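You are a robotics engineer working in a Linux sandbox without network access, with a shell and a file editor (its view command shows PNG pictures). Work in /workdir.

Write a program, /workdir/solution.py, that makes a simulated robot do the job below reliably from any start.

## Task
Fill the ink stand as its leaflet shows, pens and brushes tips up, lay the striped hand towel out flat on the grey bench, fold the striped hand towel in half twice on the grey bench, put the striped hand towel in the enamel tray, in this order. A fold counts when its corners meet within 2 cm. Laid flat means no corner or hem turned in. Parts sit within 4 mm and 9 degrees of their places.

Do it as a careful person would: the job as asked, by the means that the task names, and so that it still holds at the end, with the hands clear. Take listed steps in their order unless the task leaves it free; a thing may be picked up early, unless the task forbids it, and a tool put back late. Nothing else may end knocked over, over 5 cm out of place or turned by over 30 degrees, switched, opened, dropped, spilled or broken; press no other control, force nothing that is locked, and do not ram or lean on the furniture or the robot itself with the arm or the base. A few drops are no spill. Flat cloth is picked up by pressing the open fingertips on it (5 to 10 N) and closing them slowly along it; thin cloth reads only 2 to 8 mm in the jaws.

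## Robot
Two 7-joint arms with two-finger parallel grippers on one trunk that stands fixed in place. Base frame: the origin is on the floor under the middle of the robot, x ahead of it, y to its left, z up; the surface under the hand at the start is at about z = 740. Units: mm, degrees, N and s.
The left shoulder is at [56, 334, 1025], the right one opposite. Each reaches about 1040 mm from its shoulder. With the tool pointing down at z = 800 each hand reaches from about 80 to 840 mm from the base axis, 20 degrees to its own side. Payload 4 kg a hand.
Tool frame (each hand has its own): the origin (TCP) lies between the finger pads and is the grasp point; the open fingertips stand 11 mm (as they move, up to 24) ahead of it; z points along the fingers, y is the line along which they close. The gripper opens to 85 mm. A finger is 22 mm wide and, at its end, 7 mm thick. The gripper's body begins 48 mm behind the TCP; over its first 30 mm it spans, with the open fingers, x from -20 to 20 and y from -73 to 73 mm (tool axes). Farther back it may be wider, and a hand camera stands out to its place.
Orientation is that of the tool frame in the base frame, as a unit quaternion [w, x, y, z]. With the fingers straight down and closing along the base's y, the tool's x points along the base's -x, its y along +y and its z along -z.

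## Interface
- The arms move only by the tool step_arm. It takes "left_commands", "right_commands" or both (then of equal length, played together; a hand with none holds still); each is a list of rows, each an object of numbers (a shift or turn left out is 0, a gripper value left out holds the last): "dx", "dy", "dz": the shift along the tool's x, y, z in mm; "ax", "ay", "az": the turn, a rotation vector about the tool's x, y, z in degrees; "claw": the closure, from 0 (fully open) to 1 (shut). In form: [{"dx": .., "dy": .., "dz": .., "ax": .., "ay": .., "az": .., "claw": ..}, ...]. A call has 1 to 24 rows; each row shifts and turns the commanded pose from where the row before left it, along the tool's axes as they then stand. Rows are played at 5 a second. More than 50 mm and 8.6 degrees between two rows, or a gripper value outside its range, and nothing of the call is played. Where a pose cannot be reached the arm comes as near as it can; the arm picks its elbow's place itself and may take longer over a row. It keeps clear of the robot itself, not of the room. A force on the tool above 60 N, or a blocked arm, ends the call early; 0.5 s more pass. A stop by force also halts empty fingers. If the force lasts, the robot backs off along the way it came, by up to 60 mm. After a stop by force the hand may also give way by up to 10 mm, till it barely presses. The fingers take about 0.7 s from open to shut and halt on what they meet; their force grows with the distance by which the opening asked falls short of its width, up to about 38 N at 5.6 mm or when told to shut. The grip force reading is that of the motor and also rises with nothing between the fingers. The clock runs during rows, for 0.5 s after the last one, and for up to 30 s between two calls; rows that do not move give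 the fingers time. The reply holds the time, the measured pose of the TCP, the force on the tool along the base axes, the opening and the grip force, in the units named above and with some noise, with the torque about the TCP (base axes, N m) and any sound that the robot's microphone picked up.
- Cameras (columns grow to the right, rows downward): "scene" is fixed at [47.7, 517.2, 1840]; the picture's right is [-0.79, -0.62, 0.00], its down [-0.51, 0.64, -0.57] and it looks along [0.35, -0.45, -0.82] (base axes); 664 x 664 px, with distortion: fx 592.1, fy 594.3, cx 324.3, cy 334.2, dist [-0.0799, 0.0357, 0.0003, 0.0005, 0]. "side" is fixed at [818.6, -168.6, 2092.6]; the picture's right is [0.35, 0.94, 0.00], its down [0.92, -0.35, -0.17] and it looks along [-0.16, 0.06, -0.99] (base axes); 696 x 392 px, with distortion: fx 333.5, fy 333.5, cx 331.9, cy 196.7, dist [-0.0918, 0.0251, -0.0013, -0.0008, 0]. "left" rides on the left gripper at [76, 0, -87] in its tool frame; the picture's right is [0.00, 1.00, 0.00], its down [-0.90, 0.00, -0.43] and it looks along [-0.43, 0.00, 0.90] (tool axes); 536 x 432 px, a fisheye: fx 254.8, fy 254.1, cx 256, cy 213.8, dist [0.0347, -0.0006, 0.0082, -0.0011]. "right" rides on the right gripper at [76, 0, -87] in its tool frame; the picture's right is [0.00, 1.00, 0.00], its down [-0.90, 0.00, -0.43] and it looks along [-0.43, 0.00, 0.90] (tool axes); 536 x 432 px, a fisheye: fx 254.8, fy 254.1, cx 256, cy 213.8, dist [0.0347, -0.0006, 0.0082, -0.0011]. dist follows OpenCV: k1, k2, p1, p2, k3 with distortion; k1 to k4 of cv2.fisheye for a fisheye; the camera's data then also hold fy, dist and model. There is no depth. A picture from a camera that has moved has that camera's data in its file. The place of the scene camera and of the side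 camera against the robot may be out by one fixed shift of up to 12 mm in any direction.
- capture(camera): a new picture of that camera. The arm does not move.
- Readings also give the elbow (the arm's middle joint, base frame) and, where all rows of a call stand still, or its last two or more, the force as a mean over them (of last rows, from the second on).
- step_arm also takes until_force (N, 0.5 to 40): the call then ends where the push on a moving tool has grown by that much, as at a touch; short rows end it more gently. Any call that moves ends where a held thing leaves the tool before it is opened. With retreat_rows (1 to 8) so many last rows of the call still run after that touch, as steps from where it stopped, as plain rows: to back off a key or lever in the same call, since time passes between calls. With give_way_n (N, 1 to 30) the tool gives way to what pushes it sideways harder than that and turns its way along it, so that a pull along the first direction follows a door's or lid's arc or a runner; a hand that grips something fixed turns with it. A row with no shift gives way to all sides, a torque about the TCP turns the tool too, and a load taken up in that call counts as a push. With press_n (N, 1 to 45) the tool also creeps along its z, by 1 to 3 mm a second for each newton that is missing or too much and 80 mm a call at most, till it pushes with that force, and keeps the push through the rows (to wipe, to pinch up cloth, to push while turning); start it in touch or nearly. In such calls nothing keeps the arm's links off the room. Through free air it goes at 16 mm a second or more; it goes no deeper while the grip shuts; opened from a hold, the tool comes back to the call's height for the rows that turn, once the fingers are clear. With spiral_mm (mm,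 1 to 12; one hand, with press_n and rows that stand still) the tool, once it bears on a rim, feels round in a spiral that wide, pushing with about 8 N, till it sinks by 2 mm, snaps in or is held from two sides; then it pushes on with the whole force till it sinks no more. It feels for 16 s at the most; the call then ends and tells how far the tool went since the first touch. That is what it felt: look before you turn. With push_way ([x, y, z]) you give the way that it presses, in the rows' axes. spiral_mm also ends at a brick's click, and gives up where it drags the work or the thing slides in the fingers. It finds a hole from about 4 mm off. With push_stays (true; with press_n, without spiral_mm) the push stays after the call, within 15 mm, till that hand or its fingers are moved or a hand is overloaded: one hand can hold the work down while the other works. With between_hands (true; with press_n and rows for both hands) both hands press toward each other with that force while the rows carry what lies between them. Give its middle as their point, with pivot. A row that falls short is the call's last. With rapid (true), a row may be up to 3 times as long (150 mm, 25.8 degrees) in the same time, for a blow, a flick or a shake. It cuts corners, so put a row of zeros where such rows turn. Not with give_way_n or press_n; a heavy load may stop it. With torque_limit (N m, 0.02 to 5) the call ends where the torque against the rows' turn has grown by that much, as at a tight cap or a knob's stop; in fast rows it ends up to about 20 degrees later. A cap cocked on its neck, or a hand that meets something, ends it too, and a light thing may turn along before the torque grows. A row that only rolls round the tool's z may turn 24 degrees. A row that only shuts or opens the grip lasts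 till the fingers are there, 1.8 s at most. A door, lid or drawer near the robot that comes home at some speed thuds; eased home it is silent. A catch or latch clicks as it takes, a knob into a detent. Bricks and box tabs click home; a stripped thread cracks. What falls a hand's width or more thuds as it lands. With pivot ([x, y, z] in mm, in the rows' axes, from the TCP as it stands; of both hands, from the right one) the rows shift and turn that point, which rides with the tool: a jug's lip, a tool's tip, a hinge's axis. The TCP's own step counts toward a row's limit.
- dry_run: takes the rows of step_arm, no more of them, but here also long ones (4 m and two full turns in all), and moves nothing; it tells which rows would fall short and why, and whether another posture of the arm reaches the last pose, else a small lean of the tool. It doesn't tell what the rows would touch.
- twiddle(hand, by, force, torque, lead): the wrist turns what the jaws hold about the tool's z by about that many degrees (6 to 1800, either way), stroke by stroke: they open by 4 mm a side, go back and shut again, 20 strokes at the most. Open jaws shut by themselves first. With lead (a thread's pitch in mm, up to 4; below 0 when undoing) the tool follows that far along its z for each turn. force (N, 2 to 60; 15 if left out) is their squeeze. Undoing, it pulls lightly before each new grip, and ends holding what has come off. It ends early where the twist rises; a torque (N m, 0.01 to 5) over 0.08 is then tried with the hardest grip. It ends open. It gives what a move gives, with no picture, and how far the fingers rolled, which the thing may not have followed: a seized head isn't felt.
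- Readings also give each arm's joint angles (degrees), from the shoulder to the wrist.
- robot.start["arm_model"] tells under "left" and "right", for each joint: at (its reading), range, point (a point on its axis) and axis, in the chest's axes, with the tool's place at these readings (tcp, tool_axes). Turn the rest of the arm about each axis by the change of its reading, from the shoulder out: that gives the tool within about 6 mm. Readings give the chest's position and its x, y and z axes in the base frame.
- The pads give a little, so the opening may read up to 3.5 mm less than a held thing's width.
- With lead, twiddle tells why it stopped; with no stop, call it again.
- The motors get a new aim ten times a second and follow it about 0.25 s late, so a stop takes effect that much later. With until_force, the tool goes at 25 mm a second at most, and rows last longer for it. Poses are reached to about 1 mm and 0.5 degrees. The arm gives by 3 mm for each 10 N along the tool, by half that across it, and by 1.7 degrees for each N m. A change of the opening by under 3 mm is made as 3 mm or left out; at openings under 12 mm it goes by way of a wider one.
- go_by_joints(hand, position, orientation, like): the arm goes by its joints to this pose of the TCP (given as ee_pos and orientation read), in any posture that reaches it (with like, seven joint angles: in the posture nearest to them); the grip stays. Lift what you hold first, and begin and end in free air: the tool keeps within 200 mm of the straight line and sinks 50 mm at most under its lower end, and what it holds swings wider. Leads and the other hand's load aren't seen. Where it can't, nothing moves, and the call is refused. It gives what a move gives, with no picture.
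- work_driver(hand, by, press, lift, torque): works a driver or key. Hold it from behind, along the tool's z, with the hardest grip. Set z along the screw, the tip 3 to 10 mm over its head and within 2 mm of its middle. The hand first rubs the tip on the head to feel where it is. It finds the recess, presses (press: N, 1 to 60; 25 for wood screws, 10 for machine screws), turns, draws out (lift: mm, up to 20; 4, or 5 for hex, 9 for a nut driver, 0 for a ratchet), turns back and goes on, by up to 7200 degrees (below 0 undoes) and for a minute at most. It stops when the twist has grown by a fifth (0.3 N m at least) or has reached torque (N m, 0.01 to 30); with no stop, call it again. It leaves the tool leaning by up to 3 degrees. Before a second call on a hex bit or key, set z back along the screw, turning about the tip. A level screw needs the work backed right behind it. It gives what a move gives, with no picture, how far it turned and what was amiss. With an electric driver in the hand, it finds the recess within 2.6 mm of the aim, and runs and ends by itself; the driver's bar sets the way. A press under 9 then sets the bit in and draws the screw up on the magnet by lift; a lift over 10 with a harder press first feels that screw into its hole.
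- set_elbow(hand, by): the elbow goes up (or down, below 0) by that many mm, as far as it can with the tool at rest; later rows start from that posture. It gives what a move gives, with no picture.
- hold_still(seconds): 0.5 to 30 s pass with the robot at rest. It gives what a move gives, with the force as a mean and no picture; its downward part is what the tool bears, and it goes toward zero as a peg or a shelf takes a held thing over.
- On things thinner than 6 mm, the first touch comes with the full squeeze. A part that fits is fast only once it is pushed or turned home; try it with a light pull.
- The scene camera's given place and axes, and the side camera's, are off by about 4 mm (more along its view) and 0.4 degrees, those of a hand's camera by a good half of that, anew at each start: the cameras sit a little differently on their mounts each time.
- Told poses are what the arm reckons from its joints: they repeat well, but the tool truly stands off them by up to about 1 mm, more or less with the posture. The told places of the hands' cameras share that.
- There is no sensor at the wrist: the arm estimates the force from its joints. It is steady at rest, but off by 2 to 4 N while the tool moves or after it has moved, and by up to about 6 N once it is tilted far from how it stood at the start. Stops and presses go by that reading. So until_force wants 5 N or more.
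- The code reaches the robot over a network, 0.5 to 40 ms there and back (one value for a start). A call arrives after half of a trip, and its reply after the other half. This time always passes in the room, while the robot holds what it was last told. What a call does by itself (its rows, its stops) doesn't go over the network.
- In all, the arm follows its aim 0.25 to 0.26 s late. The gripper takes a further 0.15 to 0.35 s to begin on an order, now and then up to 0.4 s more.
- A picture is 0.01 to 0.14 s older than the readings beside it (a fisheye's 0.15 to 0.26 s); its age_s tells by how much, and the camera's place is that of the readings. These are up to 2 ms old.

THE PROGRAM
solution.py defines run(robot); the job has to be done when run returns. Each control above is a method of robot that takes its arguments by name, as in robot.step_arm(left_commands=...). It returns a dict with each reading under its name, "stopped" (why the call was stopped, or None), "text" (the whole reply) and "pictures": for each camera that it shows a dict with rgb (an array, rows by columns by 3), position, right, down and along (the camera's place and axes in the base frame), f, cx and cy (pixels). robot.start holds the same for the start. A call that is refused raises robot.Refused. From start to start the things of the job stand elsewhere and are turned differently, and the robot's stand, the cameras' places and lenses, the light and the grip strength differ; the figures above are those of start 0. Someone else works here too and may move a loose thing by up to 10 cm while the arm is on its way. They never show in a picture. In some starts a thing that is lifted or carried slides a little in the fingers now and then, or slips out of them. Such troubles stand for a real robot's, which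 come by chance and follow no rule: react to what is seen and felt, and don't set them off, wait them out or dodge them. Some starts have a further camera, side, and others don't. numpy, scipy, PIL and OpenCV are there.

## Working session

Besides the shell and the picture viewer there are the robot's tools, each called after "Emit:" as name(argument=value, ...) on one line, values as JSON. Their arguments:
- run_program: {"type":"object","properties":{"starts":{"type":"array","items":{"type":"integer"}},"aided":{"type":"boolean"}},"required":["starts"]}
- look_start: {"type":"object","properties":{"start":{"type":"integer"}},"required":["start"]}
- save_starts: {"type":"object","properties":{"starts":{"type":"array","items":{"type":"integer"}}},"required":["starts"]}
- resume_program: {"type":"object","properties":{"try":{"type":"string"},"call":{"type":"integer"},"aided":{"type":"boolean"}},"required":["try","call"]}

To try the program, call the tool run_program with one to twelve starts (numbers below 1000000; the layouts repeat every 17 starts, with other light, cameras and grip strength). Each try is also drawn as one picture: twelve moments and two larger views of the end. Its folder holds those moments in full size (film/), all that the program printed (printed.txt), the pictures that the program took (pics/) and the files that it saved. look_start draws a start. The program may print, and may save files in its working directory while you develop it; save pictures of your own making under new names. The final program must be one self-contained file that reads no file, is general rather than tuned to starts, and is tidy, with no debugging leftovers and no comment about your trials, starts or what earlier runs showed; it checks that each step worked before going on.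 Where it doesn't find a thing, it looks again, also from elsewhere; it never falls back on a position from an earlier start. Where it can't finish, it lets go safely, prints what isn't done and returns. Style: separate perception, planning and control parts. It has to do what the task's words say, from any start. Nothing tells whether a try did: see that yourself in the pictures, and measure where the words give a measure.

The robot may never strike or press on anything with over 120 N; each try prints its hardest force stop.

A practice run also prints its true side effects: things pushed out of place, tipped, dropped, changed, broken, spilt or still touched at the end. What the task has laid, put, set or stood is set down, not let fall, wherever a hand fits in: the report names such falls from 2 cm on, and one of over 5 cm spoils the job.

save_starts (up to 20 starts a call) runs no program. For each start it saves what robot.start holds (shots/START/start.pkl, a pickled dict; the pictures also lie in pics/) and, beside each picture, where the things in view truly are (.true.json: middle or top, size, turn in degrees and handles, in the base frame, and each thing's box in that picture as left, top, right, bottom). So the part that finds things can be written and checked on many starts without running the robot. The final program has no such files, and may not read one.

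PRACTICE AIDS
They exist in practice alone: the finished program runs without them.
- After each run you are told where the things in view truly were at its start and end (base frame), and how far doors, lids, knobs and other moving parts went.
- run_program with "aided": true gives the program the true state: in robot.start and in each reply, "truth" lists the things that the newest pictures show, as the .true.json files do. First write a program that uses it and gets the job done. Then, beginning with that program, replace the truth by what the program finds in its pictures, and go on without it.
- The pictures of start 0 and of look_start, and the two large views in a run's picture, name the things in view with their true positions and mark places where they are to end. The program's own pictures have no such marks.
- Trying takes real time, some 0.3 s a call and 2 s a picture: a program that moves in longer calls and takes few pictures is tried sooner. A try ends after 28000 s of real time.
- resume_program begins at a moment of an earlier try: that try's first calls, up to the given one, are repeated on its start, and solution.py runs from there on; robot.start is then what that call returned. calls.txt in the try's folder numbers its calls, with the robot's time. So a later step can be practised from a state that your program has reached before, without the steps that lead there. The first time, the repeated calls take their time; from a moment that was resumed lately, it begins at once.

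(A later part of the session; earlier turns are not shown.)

```bash
cd /workdir; wc -l src/*.py; cat src/a_head.py src/b1_view.py
```

```text
   102 src/a_head.py
   202 src/b1_view.py
   435 src/b2_things.py
   113 src/b3_scene.py
   289 src/b4_towel.py
   128 src/c0_arm.py
   313 src/c1_plan.py
   301 src/c2_towel.py
    20 src/cam.py
   110 src/d_hands.py
   125 src/e1_work.py
   281 src/e2_stand.py
   462 src/e3_towel.py
    27 src/e4_job.py
    15 src/kin.py
    36 src/x1.py
    25 src/x10.py
    21 src/x2.py
    30 src/x3.py
    24 src/x4.py
    23 src/x5.py
    25 src/x6.py
    25 src/x7.py
    35 src/x8.py
    27 src/x9.py
    29 src/y1.py
    14 src/y10.py
    27 src/y11.py
     9 src/y2.py
     6 src/y3.py
    15 src/y4.py
    27 src/y5.py
    10 src/y6.py
    50 src/y7.py
    52 src/y8.py
    24 src/y9.py
   102 src/z_log.py
  3559 total
"""Fill the ink stand, then flatten the towel, fold it twice and put it in the tray.

The file has four parts: geometry, perception (pictures to poses), planning (poses to
hand poses) and control (the arms, and the steps of the job with their checks).
Units are mm, degrees and N, in the robot's base frame.
"""
from dataclasses import dataclass, field, replace

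import cv2
import numpy as np
from scipy import ndimage
from scipy.optimize import least_squares, minimize
from scipy.spatial.transform import Rotation

# --------------------------------------------------------------------------------------
# Geometry
# --------------------------------------------------------------------------------------

BENCH_Z = 740.0
HANDS = ("left", "right")
SIDE = {"left": 1.0, "right": -1.0}
CAMERA_MOUNT = np.array([76.0, 0.0, -87.0])
FINGER_REACH = 24.0
UP = np.array([0.0, 0.0, 1.0])


def unit(vector):
    vector = np.asarray(vector, float)
    return vector / (np.linalg.norm(vector) + 1e-12)


def heading(vector):
    return float(np.degrees(np.arctan2(vector[1], vector[0])))


def angle_between(a, b):
    return float(np.degrees(np.arccos(np.clip(unit(a) @ unit(b), -1.0, 1.0))))


def way(angle):
    """The level unit vector with this heading."""
    return np.array([np.cos(np.radians(angle)), np.sin(np.radians(angle))])


def wrap(angle, period=360.0, middle=0.0):
    return (angle - middle + period / 2) % period - period / 2 + middle


def turn(vector):
    """The matrix of a rotation vector given in degrees."""
    return Rotation.from_rotvec(vector, degrees=True).as_matrix()


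def turn_z(angle):
    return turn([0.0, 0.0, angle])


def at(xy, z):
    return np.array([xy[0], xy[1], z], float)


def distance(a, b):
    """Level distance between two points."""
    return float(np.hypot(a[0] - b[0], a[1] - b[1]))


def tool_axes(facing, lean=(0.0, 0.0)):
    """Tool axes with the camera at heading `facing` and the wrist leaning towards `lean`."""
    return turn([-lean[1], lean[0], 0.0]) @ turn_z(facing) @ np.diag([1.0, -1.0, -1.0])


def facing_and_lean(hand, axes):
    """The inverse of tool_axes, with the facing inside the range of that hand's wrist."""
    back = -axes[:, 2]
    lean = unit(back[:2]) * np.degrees(np.arccos(np.clip(back[2], -1.0, 1.0)))
    facing = heading(turn([lean[1], -lean[0], 0.0]) @ axes[:, 0])
    return np.array([wrap(facing, middle=-45.0 * SIDE[hand]), *lean])


@dataclass
class Pose:
    """A frame: of a tool, or of a thing."""
    point: np.ndarray
    axes: np.ndarray

    def place(self, local):
        return np.asarray(local, float) @ self.axes.T + self.point

    def local(self, points):
        return (np.asarray(points, float) - self.point) @ self.axes

    def shifted(self, shift):
        return Pose(self.point + np.asarray(shift, float), self.axes)

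    def at_height(self, z):
        return Pose(at(self.point, z), self.axes)

    @property
    def yaw(self):
        return heading(self.axes[:, 0])


# --------------------------------------------------------------------------------------
# Perception: pictures
# --------------------------------------------------------------------------------------

def box_points(low, high, steps=2):
    axes = [np.linspace(a, b, steps) for a, b in zip(low, high)]
    return np.stack(np.meshgrid(*axes), -1).reshape(-1, 3)


def gripper_parts(opening):
    """Convex pieces that cover the gripper, in its tool frame."""
    half, tip = opening / 2, FINGER_REACH + 2.0 - 13.0 * (opening / 85.0) ** 3
    parts = [box_points((-30, -32, -80), (30, 32, -60), 5), box_points((-20, -20, -60), (20, 20, -48), 5)]
    for sign in (1, -1):
        pad = box_points((-13, half - 2, tip - 42), (13, half + 11, tip), 3)
        knuckle = box_points((-15, half, tip - 56), (15, half + 30, tip - 36), 3)
        root = box_points((-20, 8, -72), (20, 48 + half * 0.6, -56), 3)
        parts += [piece * [1, sign, 1] for piece in (pad, np.vstack([knuckle, root]))]
    return parts


def disc(radius):
    size = 2 * int(round(radius)) + 1
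    return cv2.getStructuringElement(cv2.MORPH_ELLIPSE, (size, size))


def grown(mask, radius):
    return cv2.dilate(mask.astype(np.uint8), disc(radius)) > 0


def shrunk(mask, radius):
    return cv2.erode(mask.astype(np.uint8), disc(radius)) > 0


def closed(mask, radius):
    return shrunk(grown(mask, radius), radius)


def opened(mask, radius):
    return grown(shrunk(mask, radius), radius)


def blobs(mask, least=1):
    """The connected pieces of a mask with at least so many pixels, largest first."""
    count, labels, stats, _ = cv2.connectedComponentsWithStats(mask.astype(np.uint8))
    areas = stats[:, cv2.CC_STAT_AREA]
    return [labels == i for i in sorted(range(1, count), key=lambda i: -areas[i]) if areas[i] >= least]


def hull_of(mask):
    filled = np.zeros(mask.shape, np.uint8)
    if mask.any():
        cv2.fillConvexPoly(filled, cv2.convexHull(cv2.findNonZero(mask.astype(np.uint8))), 1)
    return filled > 0


class View:
    """A hand camera's picture, with its colours taken relative to the bench.

    `tones` holds for each pixel the log brightness, log red/green and log blue/green, all
    zero on the bench, so they do not depend on the light or on the camera's colour cast.
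    """

    def __init__(self, picture, tool, opening, mount_error=None, bench_tone=None):
        self.tool = tool
        self.focal = np.array([picture["f"], picture["fy"]], float)
        self.centre = np.array([picture["cx"], picture["cy"]], float)
        self.dist = np.array(picture["dist"], float)
        axes = np.array([picture["right"], picture["down"], picture["along"]], float).T
        self.told = Pose(np.array(picture["position"], float), axes)
        self.camera = self.corrected(np.zeros(6) if mount_error is None else mount_error)
        self.rgb = np.asarray(picture["rgb"])
        self.valid = self._unobstructed(opening)
        self.tones, self.bench_tone = self._relative_tones(bench_tone)

    def corrected(self, mount_error):
        """The camera's frame, given the shift and turn of its mount (camera axes)."""
        return Pose(self.told.place(mount_error[:3]), self.told.axes @ turn(mount_error[3:]))

    def project(self, points, camera=None):
        local = (camera or self.camera).local(points)
        radius = np.hypot(local[..., 0], local[..., 1]) + 1e-9
        angle = np.arctan2(radius, local[..., 2])
        bent = angle * np.polyval([*self.dist[::-1], 1.0], angle * angle)
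        return local[..., :2] * (bent / radius)[..., None] * self.focal + self.centre

    def rays(self, pixels):
        plane = (np.asarray(pixels, float) - self.centre) / self.focal
        bent = np.linalg.norm(plane, axis=-1) + 1e-9
        angle = bent.copy()
        for _ in range(4):
            angle = bent / np.polyval([*self.dist[::-1], 1.0], angle * angle)
        local = np.concatenate([plane * (np.sin(angle) / bent)[..., None], np.cos(angle)[..., None]], -1)
        return local @ self.camera.axes.T

    def on_level(self, pixels, z):
        """Where the rays of these pixels meet the level z."""
        rays = self.rays(pixels)
        return self.camera.point + rays * ((z - self.camera.point[2]) / np.minimum(rays[..., 2], -1e-3))[..., None]

    @staticmethod
    def sample(image, pixels):
        pixels = np.asarray(pixels, np.float32)
        grid = pixels if pixels.ndim == 3 else pixels.reshape(1, -1, 2)
        values = cv2.remap(image, grid[..., 0], grid[..., 1], cv2.INTER_LINEAR)
        return values.reshape(pixels.shape[:-1] + image.shape[2:])

    def sees(self, pixels):
        return self.sample(self.valid.astype(np.uint8) * 255, pixels) > 250

    def _unobstructed(self, opening):
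        rows, columns = np.indices(self.rgb.shape[:2])
        inside = np.hypot((columns - self.centre[0]) / self.focal[0], (rows - self.centre[1]) / self.focal[1]) < 1.1
        mask = inside.astype(np.uint8)
        for part in gripper_parts(opening):
            cv2.fillConvexPoly(mask, cv2.convexHull(np.int32(self.project(self.tool.place(part)))), 0)
        return shrunk(mask, 3)

    def _relative_tones(self, bench_tone):
        logs = np.log(cv2.GaussianBlur(self.rgb.astype(np.float32), (0, 0), 0.7) + 6.0)
        tones = np.stack([logs.mean(-1), logs[..., 0] - logs[..., 1], logs[..., 2] - logs[..., 1]], -1)
        pixels = np.stack(np.meshgrid(np.arange(0, logs.shape[1], 5), np.arange(0, logs.shape[0], 5)), -1).reshape(-1, 2)
        ground = self.on_level(pixels, BENCH_Z)
        usable = self.valid & ~grown(self.rgb.max(-1) > 240, 2)
        pixels = pixels[usable[pixels[:, 1], pixels[:, 0]] & (ground[:, 0] > 230) & (ground[:, 0] < 900) & (np.abs(ground[:, 1] + 100) < 600)]
        samples = cv2.blur(tones, (5, 5))[pixels[:, 1], pixels[:, 0]]
        if bench_tone is None:
            seeds = samples[::max(1, len(samples) // 200)]
            votes = (np.abs(samples[None] - seeds[:, None]) < [0.15, 0.03, 0.03]).all(-1).sum(1)
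            bench_tone = seeds[votes.argmax()]
        bench = (np.abs(samples - bench_tone) < [0.45, 0.05, 0.05]).all(-1)
        if bench.sum() < 150:
            return (tones - bench_tone).astype(np.float32), bench_tone

        def terms(u, v):
            u, v = (u - self.centre[0]) / self.focal[0], (v - self.centre[1]) / self.focal[1]
            return np.stack([np.ones_like(u), u, v, u * u, u * v, v * v], -1)

        design, bright = terms(pixels[:, 0], pixels[:, 1]), samples[:, 0]
        shading = np.array([np.percentile(bright[bench], 22), 0, 0, 0, 0, 0])
        for width in (0.2, 0.15, 0.12, 0.08):
            use = bench & (np.abs(bright - design @ shading) < width)
            shading = np.linalg.solve(design[use].T @ design[use] + np.diag([1e-6] + [2.0] * 5), design[use].T @ bright[use])
        bench_tone = np.median(samples[use], 0)
        rows, columns = np.indices(logs.shape[:2])
        tones[..., 0] -= terms(columns, rows) @ shading
        tones[..., 1:] -= bench_tone[1:]
        return tones.astype(np.float32), bench_tone


class Plan:
    """Views redrawn as seen from above at one level; each cell comes from the nearest camera."""

    def __init__(self, views, low, high, z, cell):
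        self.low, self.cell, self.z = np.array(low, float), cell, z
        rows, columns = np.indices(np.ceil((np.array(high) - self.low) / cell).astype(int))
        self.xy = np.stack([rows, columns], -1) * cell + self.low
        points = np.concatenate([self.xy, np.full(rows.shape + (1,), z)], -1)
        self.tones = np.zeros(rows.shape + (3,), np.float32)
        self.slant = np.full(rows.shape, np.inf)
        for view in views:
            pixels = view.project(points)
            slant = np.linalg.norm(self.xy - view.camera.point[:2], axis=-1) / (view.camera.point[2] - z)
            better = view.sees(pixels) & (slant < self.slant)
            self.tones[better] = view.sample(view.tones, pixels)[better]
            self.slant[better] = slant[better]
        self.seen = np.isfinite(self.slant)

    @classmethod
    def around(cls, views, middle, reach, z, cell):
        middle = np.asarray(middle, float)[:2]
        return cls(views, middle - reach, middle + reach, z, cell)

    def cells(self, xy):
        """Points as (column, row), the order that OpenCV uses."""
        return ((np.asarray(xy, float)[..., :2] - self.low) / self.cell)[..., ::-1]

    def points(self, cells):
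        return np.asarray(cells, float)[..., ::-1] * self.cell + self.low

    def values(self, image, xy):
        return View.sample(image.astype(np.float32), self.cells(xy))

    def area(self, mask):
        return float(mask.sum()) * self.cell ** 2

    def inside(self, outline):
        mask = np.zeros(self.seen.shape, np.uint8)
        cv2.fillPoly(mask, [np.int32(np.round(self.cells(outline)))], 1)
        return mask > 0

    def near(self, point, radius):
        return np.linalg.norm(self.xy - np.asarray(point, float)[:2], axis=-1) < radius

    def rectangle(self, mask):
        """Middle, heading of the long side, length and width of the least rectangle around a mask."""
        middle, (first, second), angle = cv2.minAreaRect(self.xy[mask].astype(np.float32))
        if first < second:
            first, second, angle = second, first, angle + 90.0
        return np.array(middle), wrap(angle, 180.0), first + self.cell, second + self.cell
```

```bash
cd /workdir; cat src/e1_work.py src/e2_stand.py
```

```text
class Unfinished(Exception):
    """A step of the job could not be done."""


class Worker:
    """Looking and moving about over the bench, for all steps of the job."""

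    PARKED = {"left": Pose(np.array([380.0, 490.0, 1080.0]), tool_axes(-20.0)),
              "right": Pose(np.array([420.0, -390.0, 1080.0]), tool_axes(15.0))}

    def __init__(self, robot):
        self.hands = Hands(robot)
        self.mount_error = {hand: np.zeros(6) for hand in HANDS}
        self.bench_tone = {hand: None for hand in HANDS}
        self.scene = None

    def look(self, hand):
        """A picture is a little older than its readings, so the arm first comes to rest."""
        hands = self.hands
        hands.rest()
        view = View(hands.picture(hand), hands.pose(hand), hands.opening(hand), self.mount_error[hand], self.bench_tone[hand])
        if self.bench_tone[hand] is None:
            self.bench_tone[hand] = view.bench_tone
        return view

    def reach(self, hand, goal, relief, load=None, opening=None, then=()):
        """Go up as far as the things on the way ask for, across, and down; tell whether the hand arrived.

        Where that, or the poses to come in `then`, would strain the arm, it crosses by its joints into a better posture.
        """
        hands, arm = self.hands, self.hands.arms[hand]
        points = hand_points(85.0) if load is None else np.vstack([hand_points(40.0), load])
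        for higher in (0.0, 110.0, None):
            start = hands.aim[hand]
            level = crossing_level(hand, start, goal, relief, points)
            crossing = [pose.at_height(level) for pose in (start, goal) if pose.point[2] < level]
            strain = arm.strain(hands.joints(hand), path_through(hand, [start, *crossing, goal, *then]), relief.wall)
            if strain <= 0.0:
                return hands.move(hand, *crossing, goal, opening=opening) is None
            swing = None if higher is None else swing_route(arm, hands.joints(hand), start, [goal, *then], level + higher, relief, points)
            note("strain", hand, strain, swing and swing.strain, swing and swing.joints)
            if swing is None or swing.strain > strain - 2.0:
                break
            if swing.leaving.point[2] > start.point[2] + 1.0:
                hands.move(hand, swing.leaving)
            if hands.swing(hand, swing.arrival, swing.joints):
                return hands.move(hand, goal, opening=opening) is None
        if strain > 18.0 or crossing and hands.move(hand, *crossing, opening=opening):
            return False
        return hands.move(hand, goal, opening=opening) is None

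    def make_way_for(self, hand, relief):
        other = "left" if hand == "right" else "right"
        if np.linalg.norm(self.hands.aim[other].point - self.PARKED[other].point) > 20.0:
            self.reach(other, self.PARKED[other], relief)

    def travel(self, hand, goal, relief, load=None, opening=None, then=()):
        """Move one hand with the other out of its way."""
        self.make_way_for(hand, relief)
        return self.reach(hand, goal, relief, load, opening, then)

    def look_down(self, hand, point, height, relief, **options):
        pose = viewpoint(hand, relief, point, height, **options)
        if pose is None:
            return None
        load = options.get("load")
        return self.look(hand) if self.travel(hand, pose, relief, load, opening=85.0 if load is None else None) else None

    def survey(self, aside=0.0):
        """Look over the whole bench from three places; `aside` shifts them for another try."""
        relief = Relief(self.scene)
        left, right, middle = (camera_above(hand, (x + 0.4 * aside, y + aside), 440.0, 0.0, 15.0)
                               for hand, x, y in (("left", 480.0, 280.0), ("right", 480.0, -350.0), ("right", 490.0, -70.0)))
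        self.reach("right", right, relief, opening=85.0)
        self.reach("left", left, relief, opening=85.0)
        views = [self.look("left"), self.look("right")]
        self.travel("right", middle, relief)
        views.append(self.look("right"))
        self.scene = read_scene(views, self.scene)

    def pinch(self, tools, opening, inward, layered):
        """Press the open fingertips on the cloth and close them slowly, with a level shift `inward` for each hand; tell whether all hold it.

        On cloth that lies `layered` the jaws make the last of their way in one go.
        """
        hands, press = self.hands, 9.0
        hands.follow({hand: [tool] for hand, tool in tools.items()}, until_force=10.0)
        hands.stay(tools, 7 if layered else 5, press_n=press)
        last = 14.0 if layered else 0.0
        openings = [*np.linspace(opening, last, int((opening - last) / 6.1) + 2)[1:], *[0.0] * layered]
        starts = dict(hands.aim)
        for _ in range(4):
            paths = {hand: [starts[hand].shifted(at(inward[hand], 0.0) * (1.0 - width / opening)).at_height(hands.aim[hand].point[2]) for width in openings]
                     for hand in tools}
            if hands.play(paths, openings, press_n=press) is None:
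                break
            openings = [width for width in openings[:-1] if width < min(map(hands.opening, tools)) - 3.0] + [0.0]
        if not layered and max(hands.opening(hand) for hand in tools) > 4.5:
            hands.stay(tools, 4, opening=0.0, press_n=3.0)
        hands.follow({hand: [hands.aim[hand].shifted(UP * max(12.0, tool.point[2] - hands.aim[hand].point[2]))] for hand, tool in tools.items()})
        hands.forget_press(tools)
        return all(map(self.has_cloth, tools))

    def has_cloth(self, hand):
        return 0.5 < self.hands.opening(hand) < 20.0

    def unpinch(self, names, opening):
        """The reverse of a pinch, from just above the ground: the fingertips spread the ridge out again."""
        hands = self.hands
        hands.follow({hand: [hands.aim[hand].shifted(-UP * 14.0)] for hand in names}, until_force=7.0)
        hands.stay(names, 3, press_n=7.0)
        openings = np.linspace(16.0, opening, int(opening / 8.0))
        hands.play({hand: [hands.aim[hand]] * len(openings) for hand in names}, openings, press_n=7.0)
        hands.follow({hand: [hands.aim[hand].shifted(UP * 50.0)] for hand in names})
        hands.forget_press(names)

    def stand_back(self):
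        """Leave both hands open and clear of everything; what one still holds is first lowered till it rests."""
        hands = self.hands
        for hand in HANDS:
            if 0.5 < hands.opening(hand) < 45.0 and hands.grip_force(hand) > 2.5:
                hands.move(hand, hands.aim[hand].at_height(BENCH_Z + 20.0), until_force=6.0)
                hands.stay([hand], 3, opening=hands.opening(hand) + 15.0)
        for hand in HANDS:
            self.reach(hand, self.PARKED[hand], Relief(self.scene))
class StandFiller:
    """The first step: every part into its seat, in the leaflet's order."""

    def __init__(self, worker):
        self.worker, self.hands = worker, worker.hands

    @property
    def scene(self):
        return self.worker.scene

    def run(self):
        for attempt in range(4):
            if self.scene.stand is None and attempt:
                self.worker.survey(aside=40.0 * (-1) ** attempt)
            elif towel_in_the_way(self.scene):
                self.move_towel_aside()
        if self.scene.stand is None:
            raise Unfinished("the ink stand was not found")
        self.calibrate()
        self.fill()

    def fill(self):
        """Seat what is not yet in its seat, till a look shows all parts there."""
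        for _ in range(3):
            for part in PARTS:
                if part not in self.scene.seated:
                    self.seat(part)
            if self.check():
                return
        raise Unfinished("not in the ink stand: " + ", ".join(part.name for part in PARTS if part not in self.scene.seated))

    def move_towel_aside(self):
        worker, hands, scene = self.worker, self.hands, self.scene
        relief, (place, along) = Relief(scene), towel_siding(scene)
        for handle in towel_handles(scene):
            facings = [heading(at(handle, 0.0) - shoulder("right")) + turned for turned in (0.0, 45.0, -45.0, 90.0, -90.0)]
            tools = [Pose(at(handle, BENCH_Z + 28.0), tool_axes(facing)) for facing in facings]
            solid = Relief(scene, towel=False)
            tool = max(tools, key=lambda tool: min(4.0, solid.clearance(tool, hand_points(45.0))))
            if not (reachable("right", tool) and worker.travel("right", tool.at_height(BENCH_Z + 115.0), relief, opening=40.0)):
                continue
            hands.move("right", tool.at_height(BENCH_Z + 45.0), until_force=8.0)
            if hands.pose("right").point[2] < BENCH_Z + 56.0 and worker.pinch({"right": tool}, 40.0):
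                high = BENCH_Z + 430.0
                facing = heading(at(place, 0.0) - shoulder("right"))
                up, over = leaning_pose("right", at(handle, high), tool.yaw), leaning_pose("right", at(place - along * 15.0, high), facing)
                if hands.move("right", up, over, step=25.0) is None:
                    down = at(place - along * 15.0, BENCH_Z + 200.0), at(place + along * 35.0, BENCH_Z + 55.0)
                    hands.move("right", *(leaning_pose("right", point, facing) for point in down), step=25.0)
                break
            hands.move("right", tool.at_height(BENCH_Z + 115.0), opening=40.0)
        hands.stay(["right"], 2, opening=55.0)
        worker.survey()

    def find_stand_in(self, view):
        """Fit the stand in one view, from where it was or else from where its colour shows."""
        rough = find_stand(Plan.around([view], self.scene.stand.point, 260.0, STAND_TOP, 2.0))
        fits = [fit_stand([view], start) for start in (self.scene.stand, rough) if start is not None]
        stand, _, agreeing = max(fits, key=lambda fit: fit[2])
        return stand if agreeing > 0.22 else None

    def look_at_stand(self, load=None):
        """Update the stand's frame from a close look; return that view, or None."""
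        for higher in (0.0, 90.0, 40.0):
            stand = self.scene.stand
            view = self.worker.look_down("right", stand.point, 215.0 + higher, Relief(self.scene), facing=stand.yaw, load=load)
            found = self.find_stand_in(view) if view else None
            if found is not None:
                self.scene.stand = found
                if distance(found.point, stand.point) < 30.0:
                    return view
        return None

    def calibrate(self):
        """Find how the right camera sits on its mount, from views of the empty stand."""
        worker = self.worker
        for _ in range(3):
            first = self.look_at_stand()
            stand, relief = self.scene.stand, Relief(self.scene)
            views = [first] + [worker.look_down("right", stand.place(shift), height, relief, facing=stand.yaw + turned)
                               for shift, height, turned in (((-10, 0, 0), 215.0, 90.0), ((-20, 0, 0), 300.0, 0.0), ((-15, -20, 0), 230.0, -75.0))]
            stand, error, agreeing = fit_stand([view for view in views if view is not None], stand, calibrate=True)
            note("calibrate", stand, error, agreeing)
            if agreeing > 0.3:
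                self.scene.stand, worker.mount_error["right"] = stand, error
                return

    def examine(self, part, spot):
        """The frame of a part near `spot`, from two close looks; None if it does not show there."""
        worker, relief = self.worker, Relief(self.scene)
        for _ in range(3):
            hand = "right" if distance(spot, shoulder("right")) < 690.0 else "left"
            options = {"facing": 90.0, "tilts": (25.0, 10.0, 0.0)} if part.shape is PEN and hand == "right" else {}
            first = worker.look_down(hand, spot, 225.0, relief, **options)
            if first is None:
                return None
            spots = loose_spots(part, [first], self.scene, spot - 140.0, spot + 140.0)
            seen = min(spots[:2], key=lambda other: distance(other, spot), default=spot)
            if distance(seen, spot) > 35.0:
                spot = seen
                continue
            beside = Pose(first.tool.point + first.tool.axes[:, 0] * 60.0, first.tool.axes)
            if not (reachable(hand, beside) and relief.clearance(beside, hand_points(85.0)) > 15.0):
                beside = first.tool.shifted(-first.tool.axes[:, 0] * 45.0 + UP * 25.0)
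            self.hands.move(hand, beside)
            frame = fit_part(part, [first, worker.look(hand)], seen)
            note("examine", part, frame)
            if frame is not None:
                self.scene.spots[part] = [frame.place(UP * min(part.shape.height / 2, PEN_SHAFT / 2))[:2]]
                return frame
            if not spots:
                return None
        return None

    def locate(self, part):
        """Look for a part where it was; then survey again, from elsewhere, and under the towel."""
        for attempt in range(4):
            if attempt == 2 and self.scene.towel is not None:
                self.move_towel_aside()
            elif attempt:
                self.worker.survey(aside=(0.0, 45.0, -45.0)[attempt - 1])
            for spot in list(self.scene.spots.get(part, []))[:3]:
                frame = self.examine(part, spot)
                if frame is not None:
                    return frame
        return None

    def seat(self, part):
        """Take a part to its seat. One that lies badly, or is out of the right hand's reach, is first set down anew."""
        for _ in range(9):
            frame = self.locate(part)
            if frame is None:
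                return
            scene = self.scene
            if tilt_of(frame) < 8.0 and np.linalg.norm(frame.point - scene.seat_of(part).point) < 7.0:
                scene.seated.add(part)
                return
            relief = Relief(scene, without=part)
            frame, grip, then = plan_pick(part, frame, scene, relief)
            note("plan", part, grip and grip.hand, then)
            if grip is None:
                return
            if not self.pick(grip, frame, relief):
                continue
            if then == "seat" and self.insert(grip):
                scene.seated.add(part)
                return
            self.set_down(grip, lying=then == "lay" or part.shape is PEN)

    def holds(self, grip):
        """Whether the part is between the fingers as it was gripped."""
        width = grip.part.shape.width
        return width - 3.5 < self.hands.opening(grip.hand) < width + 3.5

    def pick(self, grip, frame, relief):
        hands, hand, tool = self.hands, grip.hand, grip.tool_for(frame)
        above = tool.shifted(UP * (25.0 if grip.part.shape is PEN else 42.0))
        if not self.worker.travel(hand, above, relief, opening=grip.opening, then=[tool]):
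            return False
        hands.move(hand, tool, until_force=9.0)
        if hands.pose(hand).point[2] < tool.point[2] + 6.0:
            grip.tool = Pose(frame.local(hands.aim[hand].point), grip.tool.axes)
            hands.stay([hand], 3, opening=0.0)
            if self.holds(grip):
                if grip.part.shape is PEN:
                    view = self.worker.look(hand)
                    grip.end_seen = pen_end(view, grip.part, grip.part_in(view.tool))
                hands.move(hand, tool.shifted(UP * 14.0), step=14.0)
                if self.holds(grip):
                    return True
        hands.stay([hand], 2, opening=grip.opening)
        hands.move(hand, above.shifted(UP * 20.0))
        return False

    def let_go(self, grip):
        """Open a little and leave the part without brushing it."""
        hands, hand = self.hands, grip.hand
        hands.stay([hand], 3, opening=grip.part.shape.width + 13.0)
        tool = hands.aim[hand]
        upright = tilt_of(grip.part_in(tool)) < 45.0
        back = -tool.axes[:, 2] * 48.0 if upright else UP * 45.0
        hands.move(hand, tool.shifted(back), step=16.0)

    def set_down(self, grip, lying):
        """Put the held part on a bare place of the bench, by touch, as it may have slid in the fingers."""
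        hands, hand, part = self.hands, grip.hand, grip.part
        relief, tried = Relief(self.scene, without=part), []
        load = np.vstack([grip.load, grip.load - hands.aim[hand].axes.T @ UP * 15.0])
        for _ in range(4):
            self.scene.spots[part] = [hands.pose(hand).point[:2]]
            if hands.opening(hand) < 2.0:
                return
            frame = resting_place(grip, relief, hands.aim[hand].point, BENCH_Z + part.shape.width / 2, lying, tried)
            if frame is None:
                break
            tool = grip.tool_for(frame)
            tried.append(frame.place(UP * min(part.shape.height, PEN_SHAFT) / 2)[:2])
            if self.worker.travel(hand, tool.shifted(UP * 38.0), relief, load, then=[tool]) and hands.opening(hand) > 2.0:
                self.scene.spots[part] = [tried[-1]]
                break
        hands.move(hand, hands.aim[hand].at_height(BENCH_Z + 5.0), until_force=6.0)
        self.let_go(grip)

    @staticmethod
    def has_slid(grip, view, allowed):
        """Whether a pen sits otherwise in the fingers than when it was gripped; it would then lean and jam in its hole."""
        end = None if grip.end_seen is None else pen_end(view, grip.part, grip.part_in(view.tool))
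        if grip.part.shape is PEN: note("end", grip.part, grip.end_seen, end)
        return end is not None and abs(end - grip.end_seen) > allowed

    def insert(self, grip):
        """Lower the held part into its seat; tell whether it is in."""
        hands, hand, part = self.hands, grip.hand, grip.part
        view = self.look_at_stand(grip.load)
        if view is None or not self.holds(grip) or self.has_slid(grip, view, 2.5):
            return False
        relief = Relief(self.scene, without=part)
        frame = seating_frame(grip, self.scene, relief, hands.opening(hand))
        if frame is None:
            return False
        seated = grip.tool_for(frame)
        beside = self.scene.stand.axes[:, 1] * (17.0 if part.shape is PEN else 0.0)
        over = seated.shifted(beside + UP * (STAND_TOP - SEAT_Z + 12.0))
        if not (self.worker.travel(hand, over, relief, grip.load, then=[seated]) and self.holds(grip)):
            return False
        if self.lower_pen(grip, frame) if part.shape is PEN else self.lower_bottle(grip, seated):
            self.let_go(grip)
            note("seated", part)
            return True
        hands.move(hand, hands.aim[hand].shifted(UP * 30.0), step=15.0)
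        hands.forget_press([hand])
        return False

    def press_down(self, hand, force, **options):
        self.hands.stay([hand], 3, press_n=force, push_way=(self.hands.aim[hand].axes.T @ -UP).tolist(), **options)

    def lower_bottle(self, grip, seated):
        """One that lands on the rim is eased in by a spiral. One that has slid in the fingers is home higher up."""
        hands, hand = self.hands, grip.hand
        hands.move(hand, seated.shifted(-UP * 5.0), until_force=6.0)
        landed = hands.pose(hand).point[2]
        note("touch", grip.part, landed - seated.point[2])
        if self.holds(grip) and landed > seated.point[2] + 7.0:
            self.press_down(hand, 9.0, spiral_mm=5.0)
            note("spiral", grip.part, hands.pose(hand).point[2] - seated.point[2])
        return hands.pose(hand).point[2] < max(seated.point[2] + 13.0, landed - 13.0)

    def lower_pen(self, grip, frame):
        """Stand the pen beside its hole, so that one picture shows both on one level, then shift it by what that shows."""
        hands, hand, part = self.hands, grip.hand, grip.part
        if hands.move(hand, hands.aim[hand].shifted(-UP * 20.0), until_force=6.0) is None:
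            return False
        note("touch", part, STAND_TOP - grip.part_in(hands.pose(hand)).point[2])
        view = self.worker.look(hand)
        foot, hole = find_foot(view, part, grip.part_in(view.tool).point), find_hole(view, frame.point)
        note("sight", part, foot is not None and foot - grip.part_in(view.tool).point, hole is not None and hole - frame.point, float(find_hole.score))
        if foot is None or hole is None or self.has_slid(grip, view, 5.5):
            return False
        on_rim = Pose(view.tool.point + hole - foot, hands.aim[hand].axes)
        hands.move(hand, hands.aim[hand].shifted(UP * 7.0), on_rim.shifted(UP * 7.0), on_rim.shifted(UP * 4.0), step=9.0)
        note("touch", part, "over")
        hands.move(hand, on_rim.shifted(-UP * 25.0), until_force=6.0)
        note("touch", part, on_rim.point[2] - hands.pose(hand).point[2])
        if self.holds(grip) and 1.5 < on_rim.point[2] - hands.pose(hand).point[2] < 16.0:
            self.press_down(hand, 10.0)
            note("spiral", part, on_rim.point[2] - hands.pose(hand).point[2])
        return on_rim.point[2] - hands.pose(hand).point[2] > 13.0

    def check(self):
        """Look at the filled stand from its front; whatever does not show in its seat is no longer counted in."""
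        scene = self.scene
        self.look_at_stand()
        view = self.worker.look_down("right", scene.stand.place([-75.0, 0.0, 0.0]), 330.0, Relief(scene), facing=scene.stand.yaw, tilts=(20.0, 10.0, 0.0))
        for part in list(scene.seated):
            if view is not None and not shows_seated(view, scene, part):
                note("not seated", part)
                scene.seated.discard(part)
                scene.spots[part] = [scene.seat_of(part).point[:2]]
        return len(scene.seated) == len(PARTS)
```

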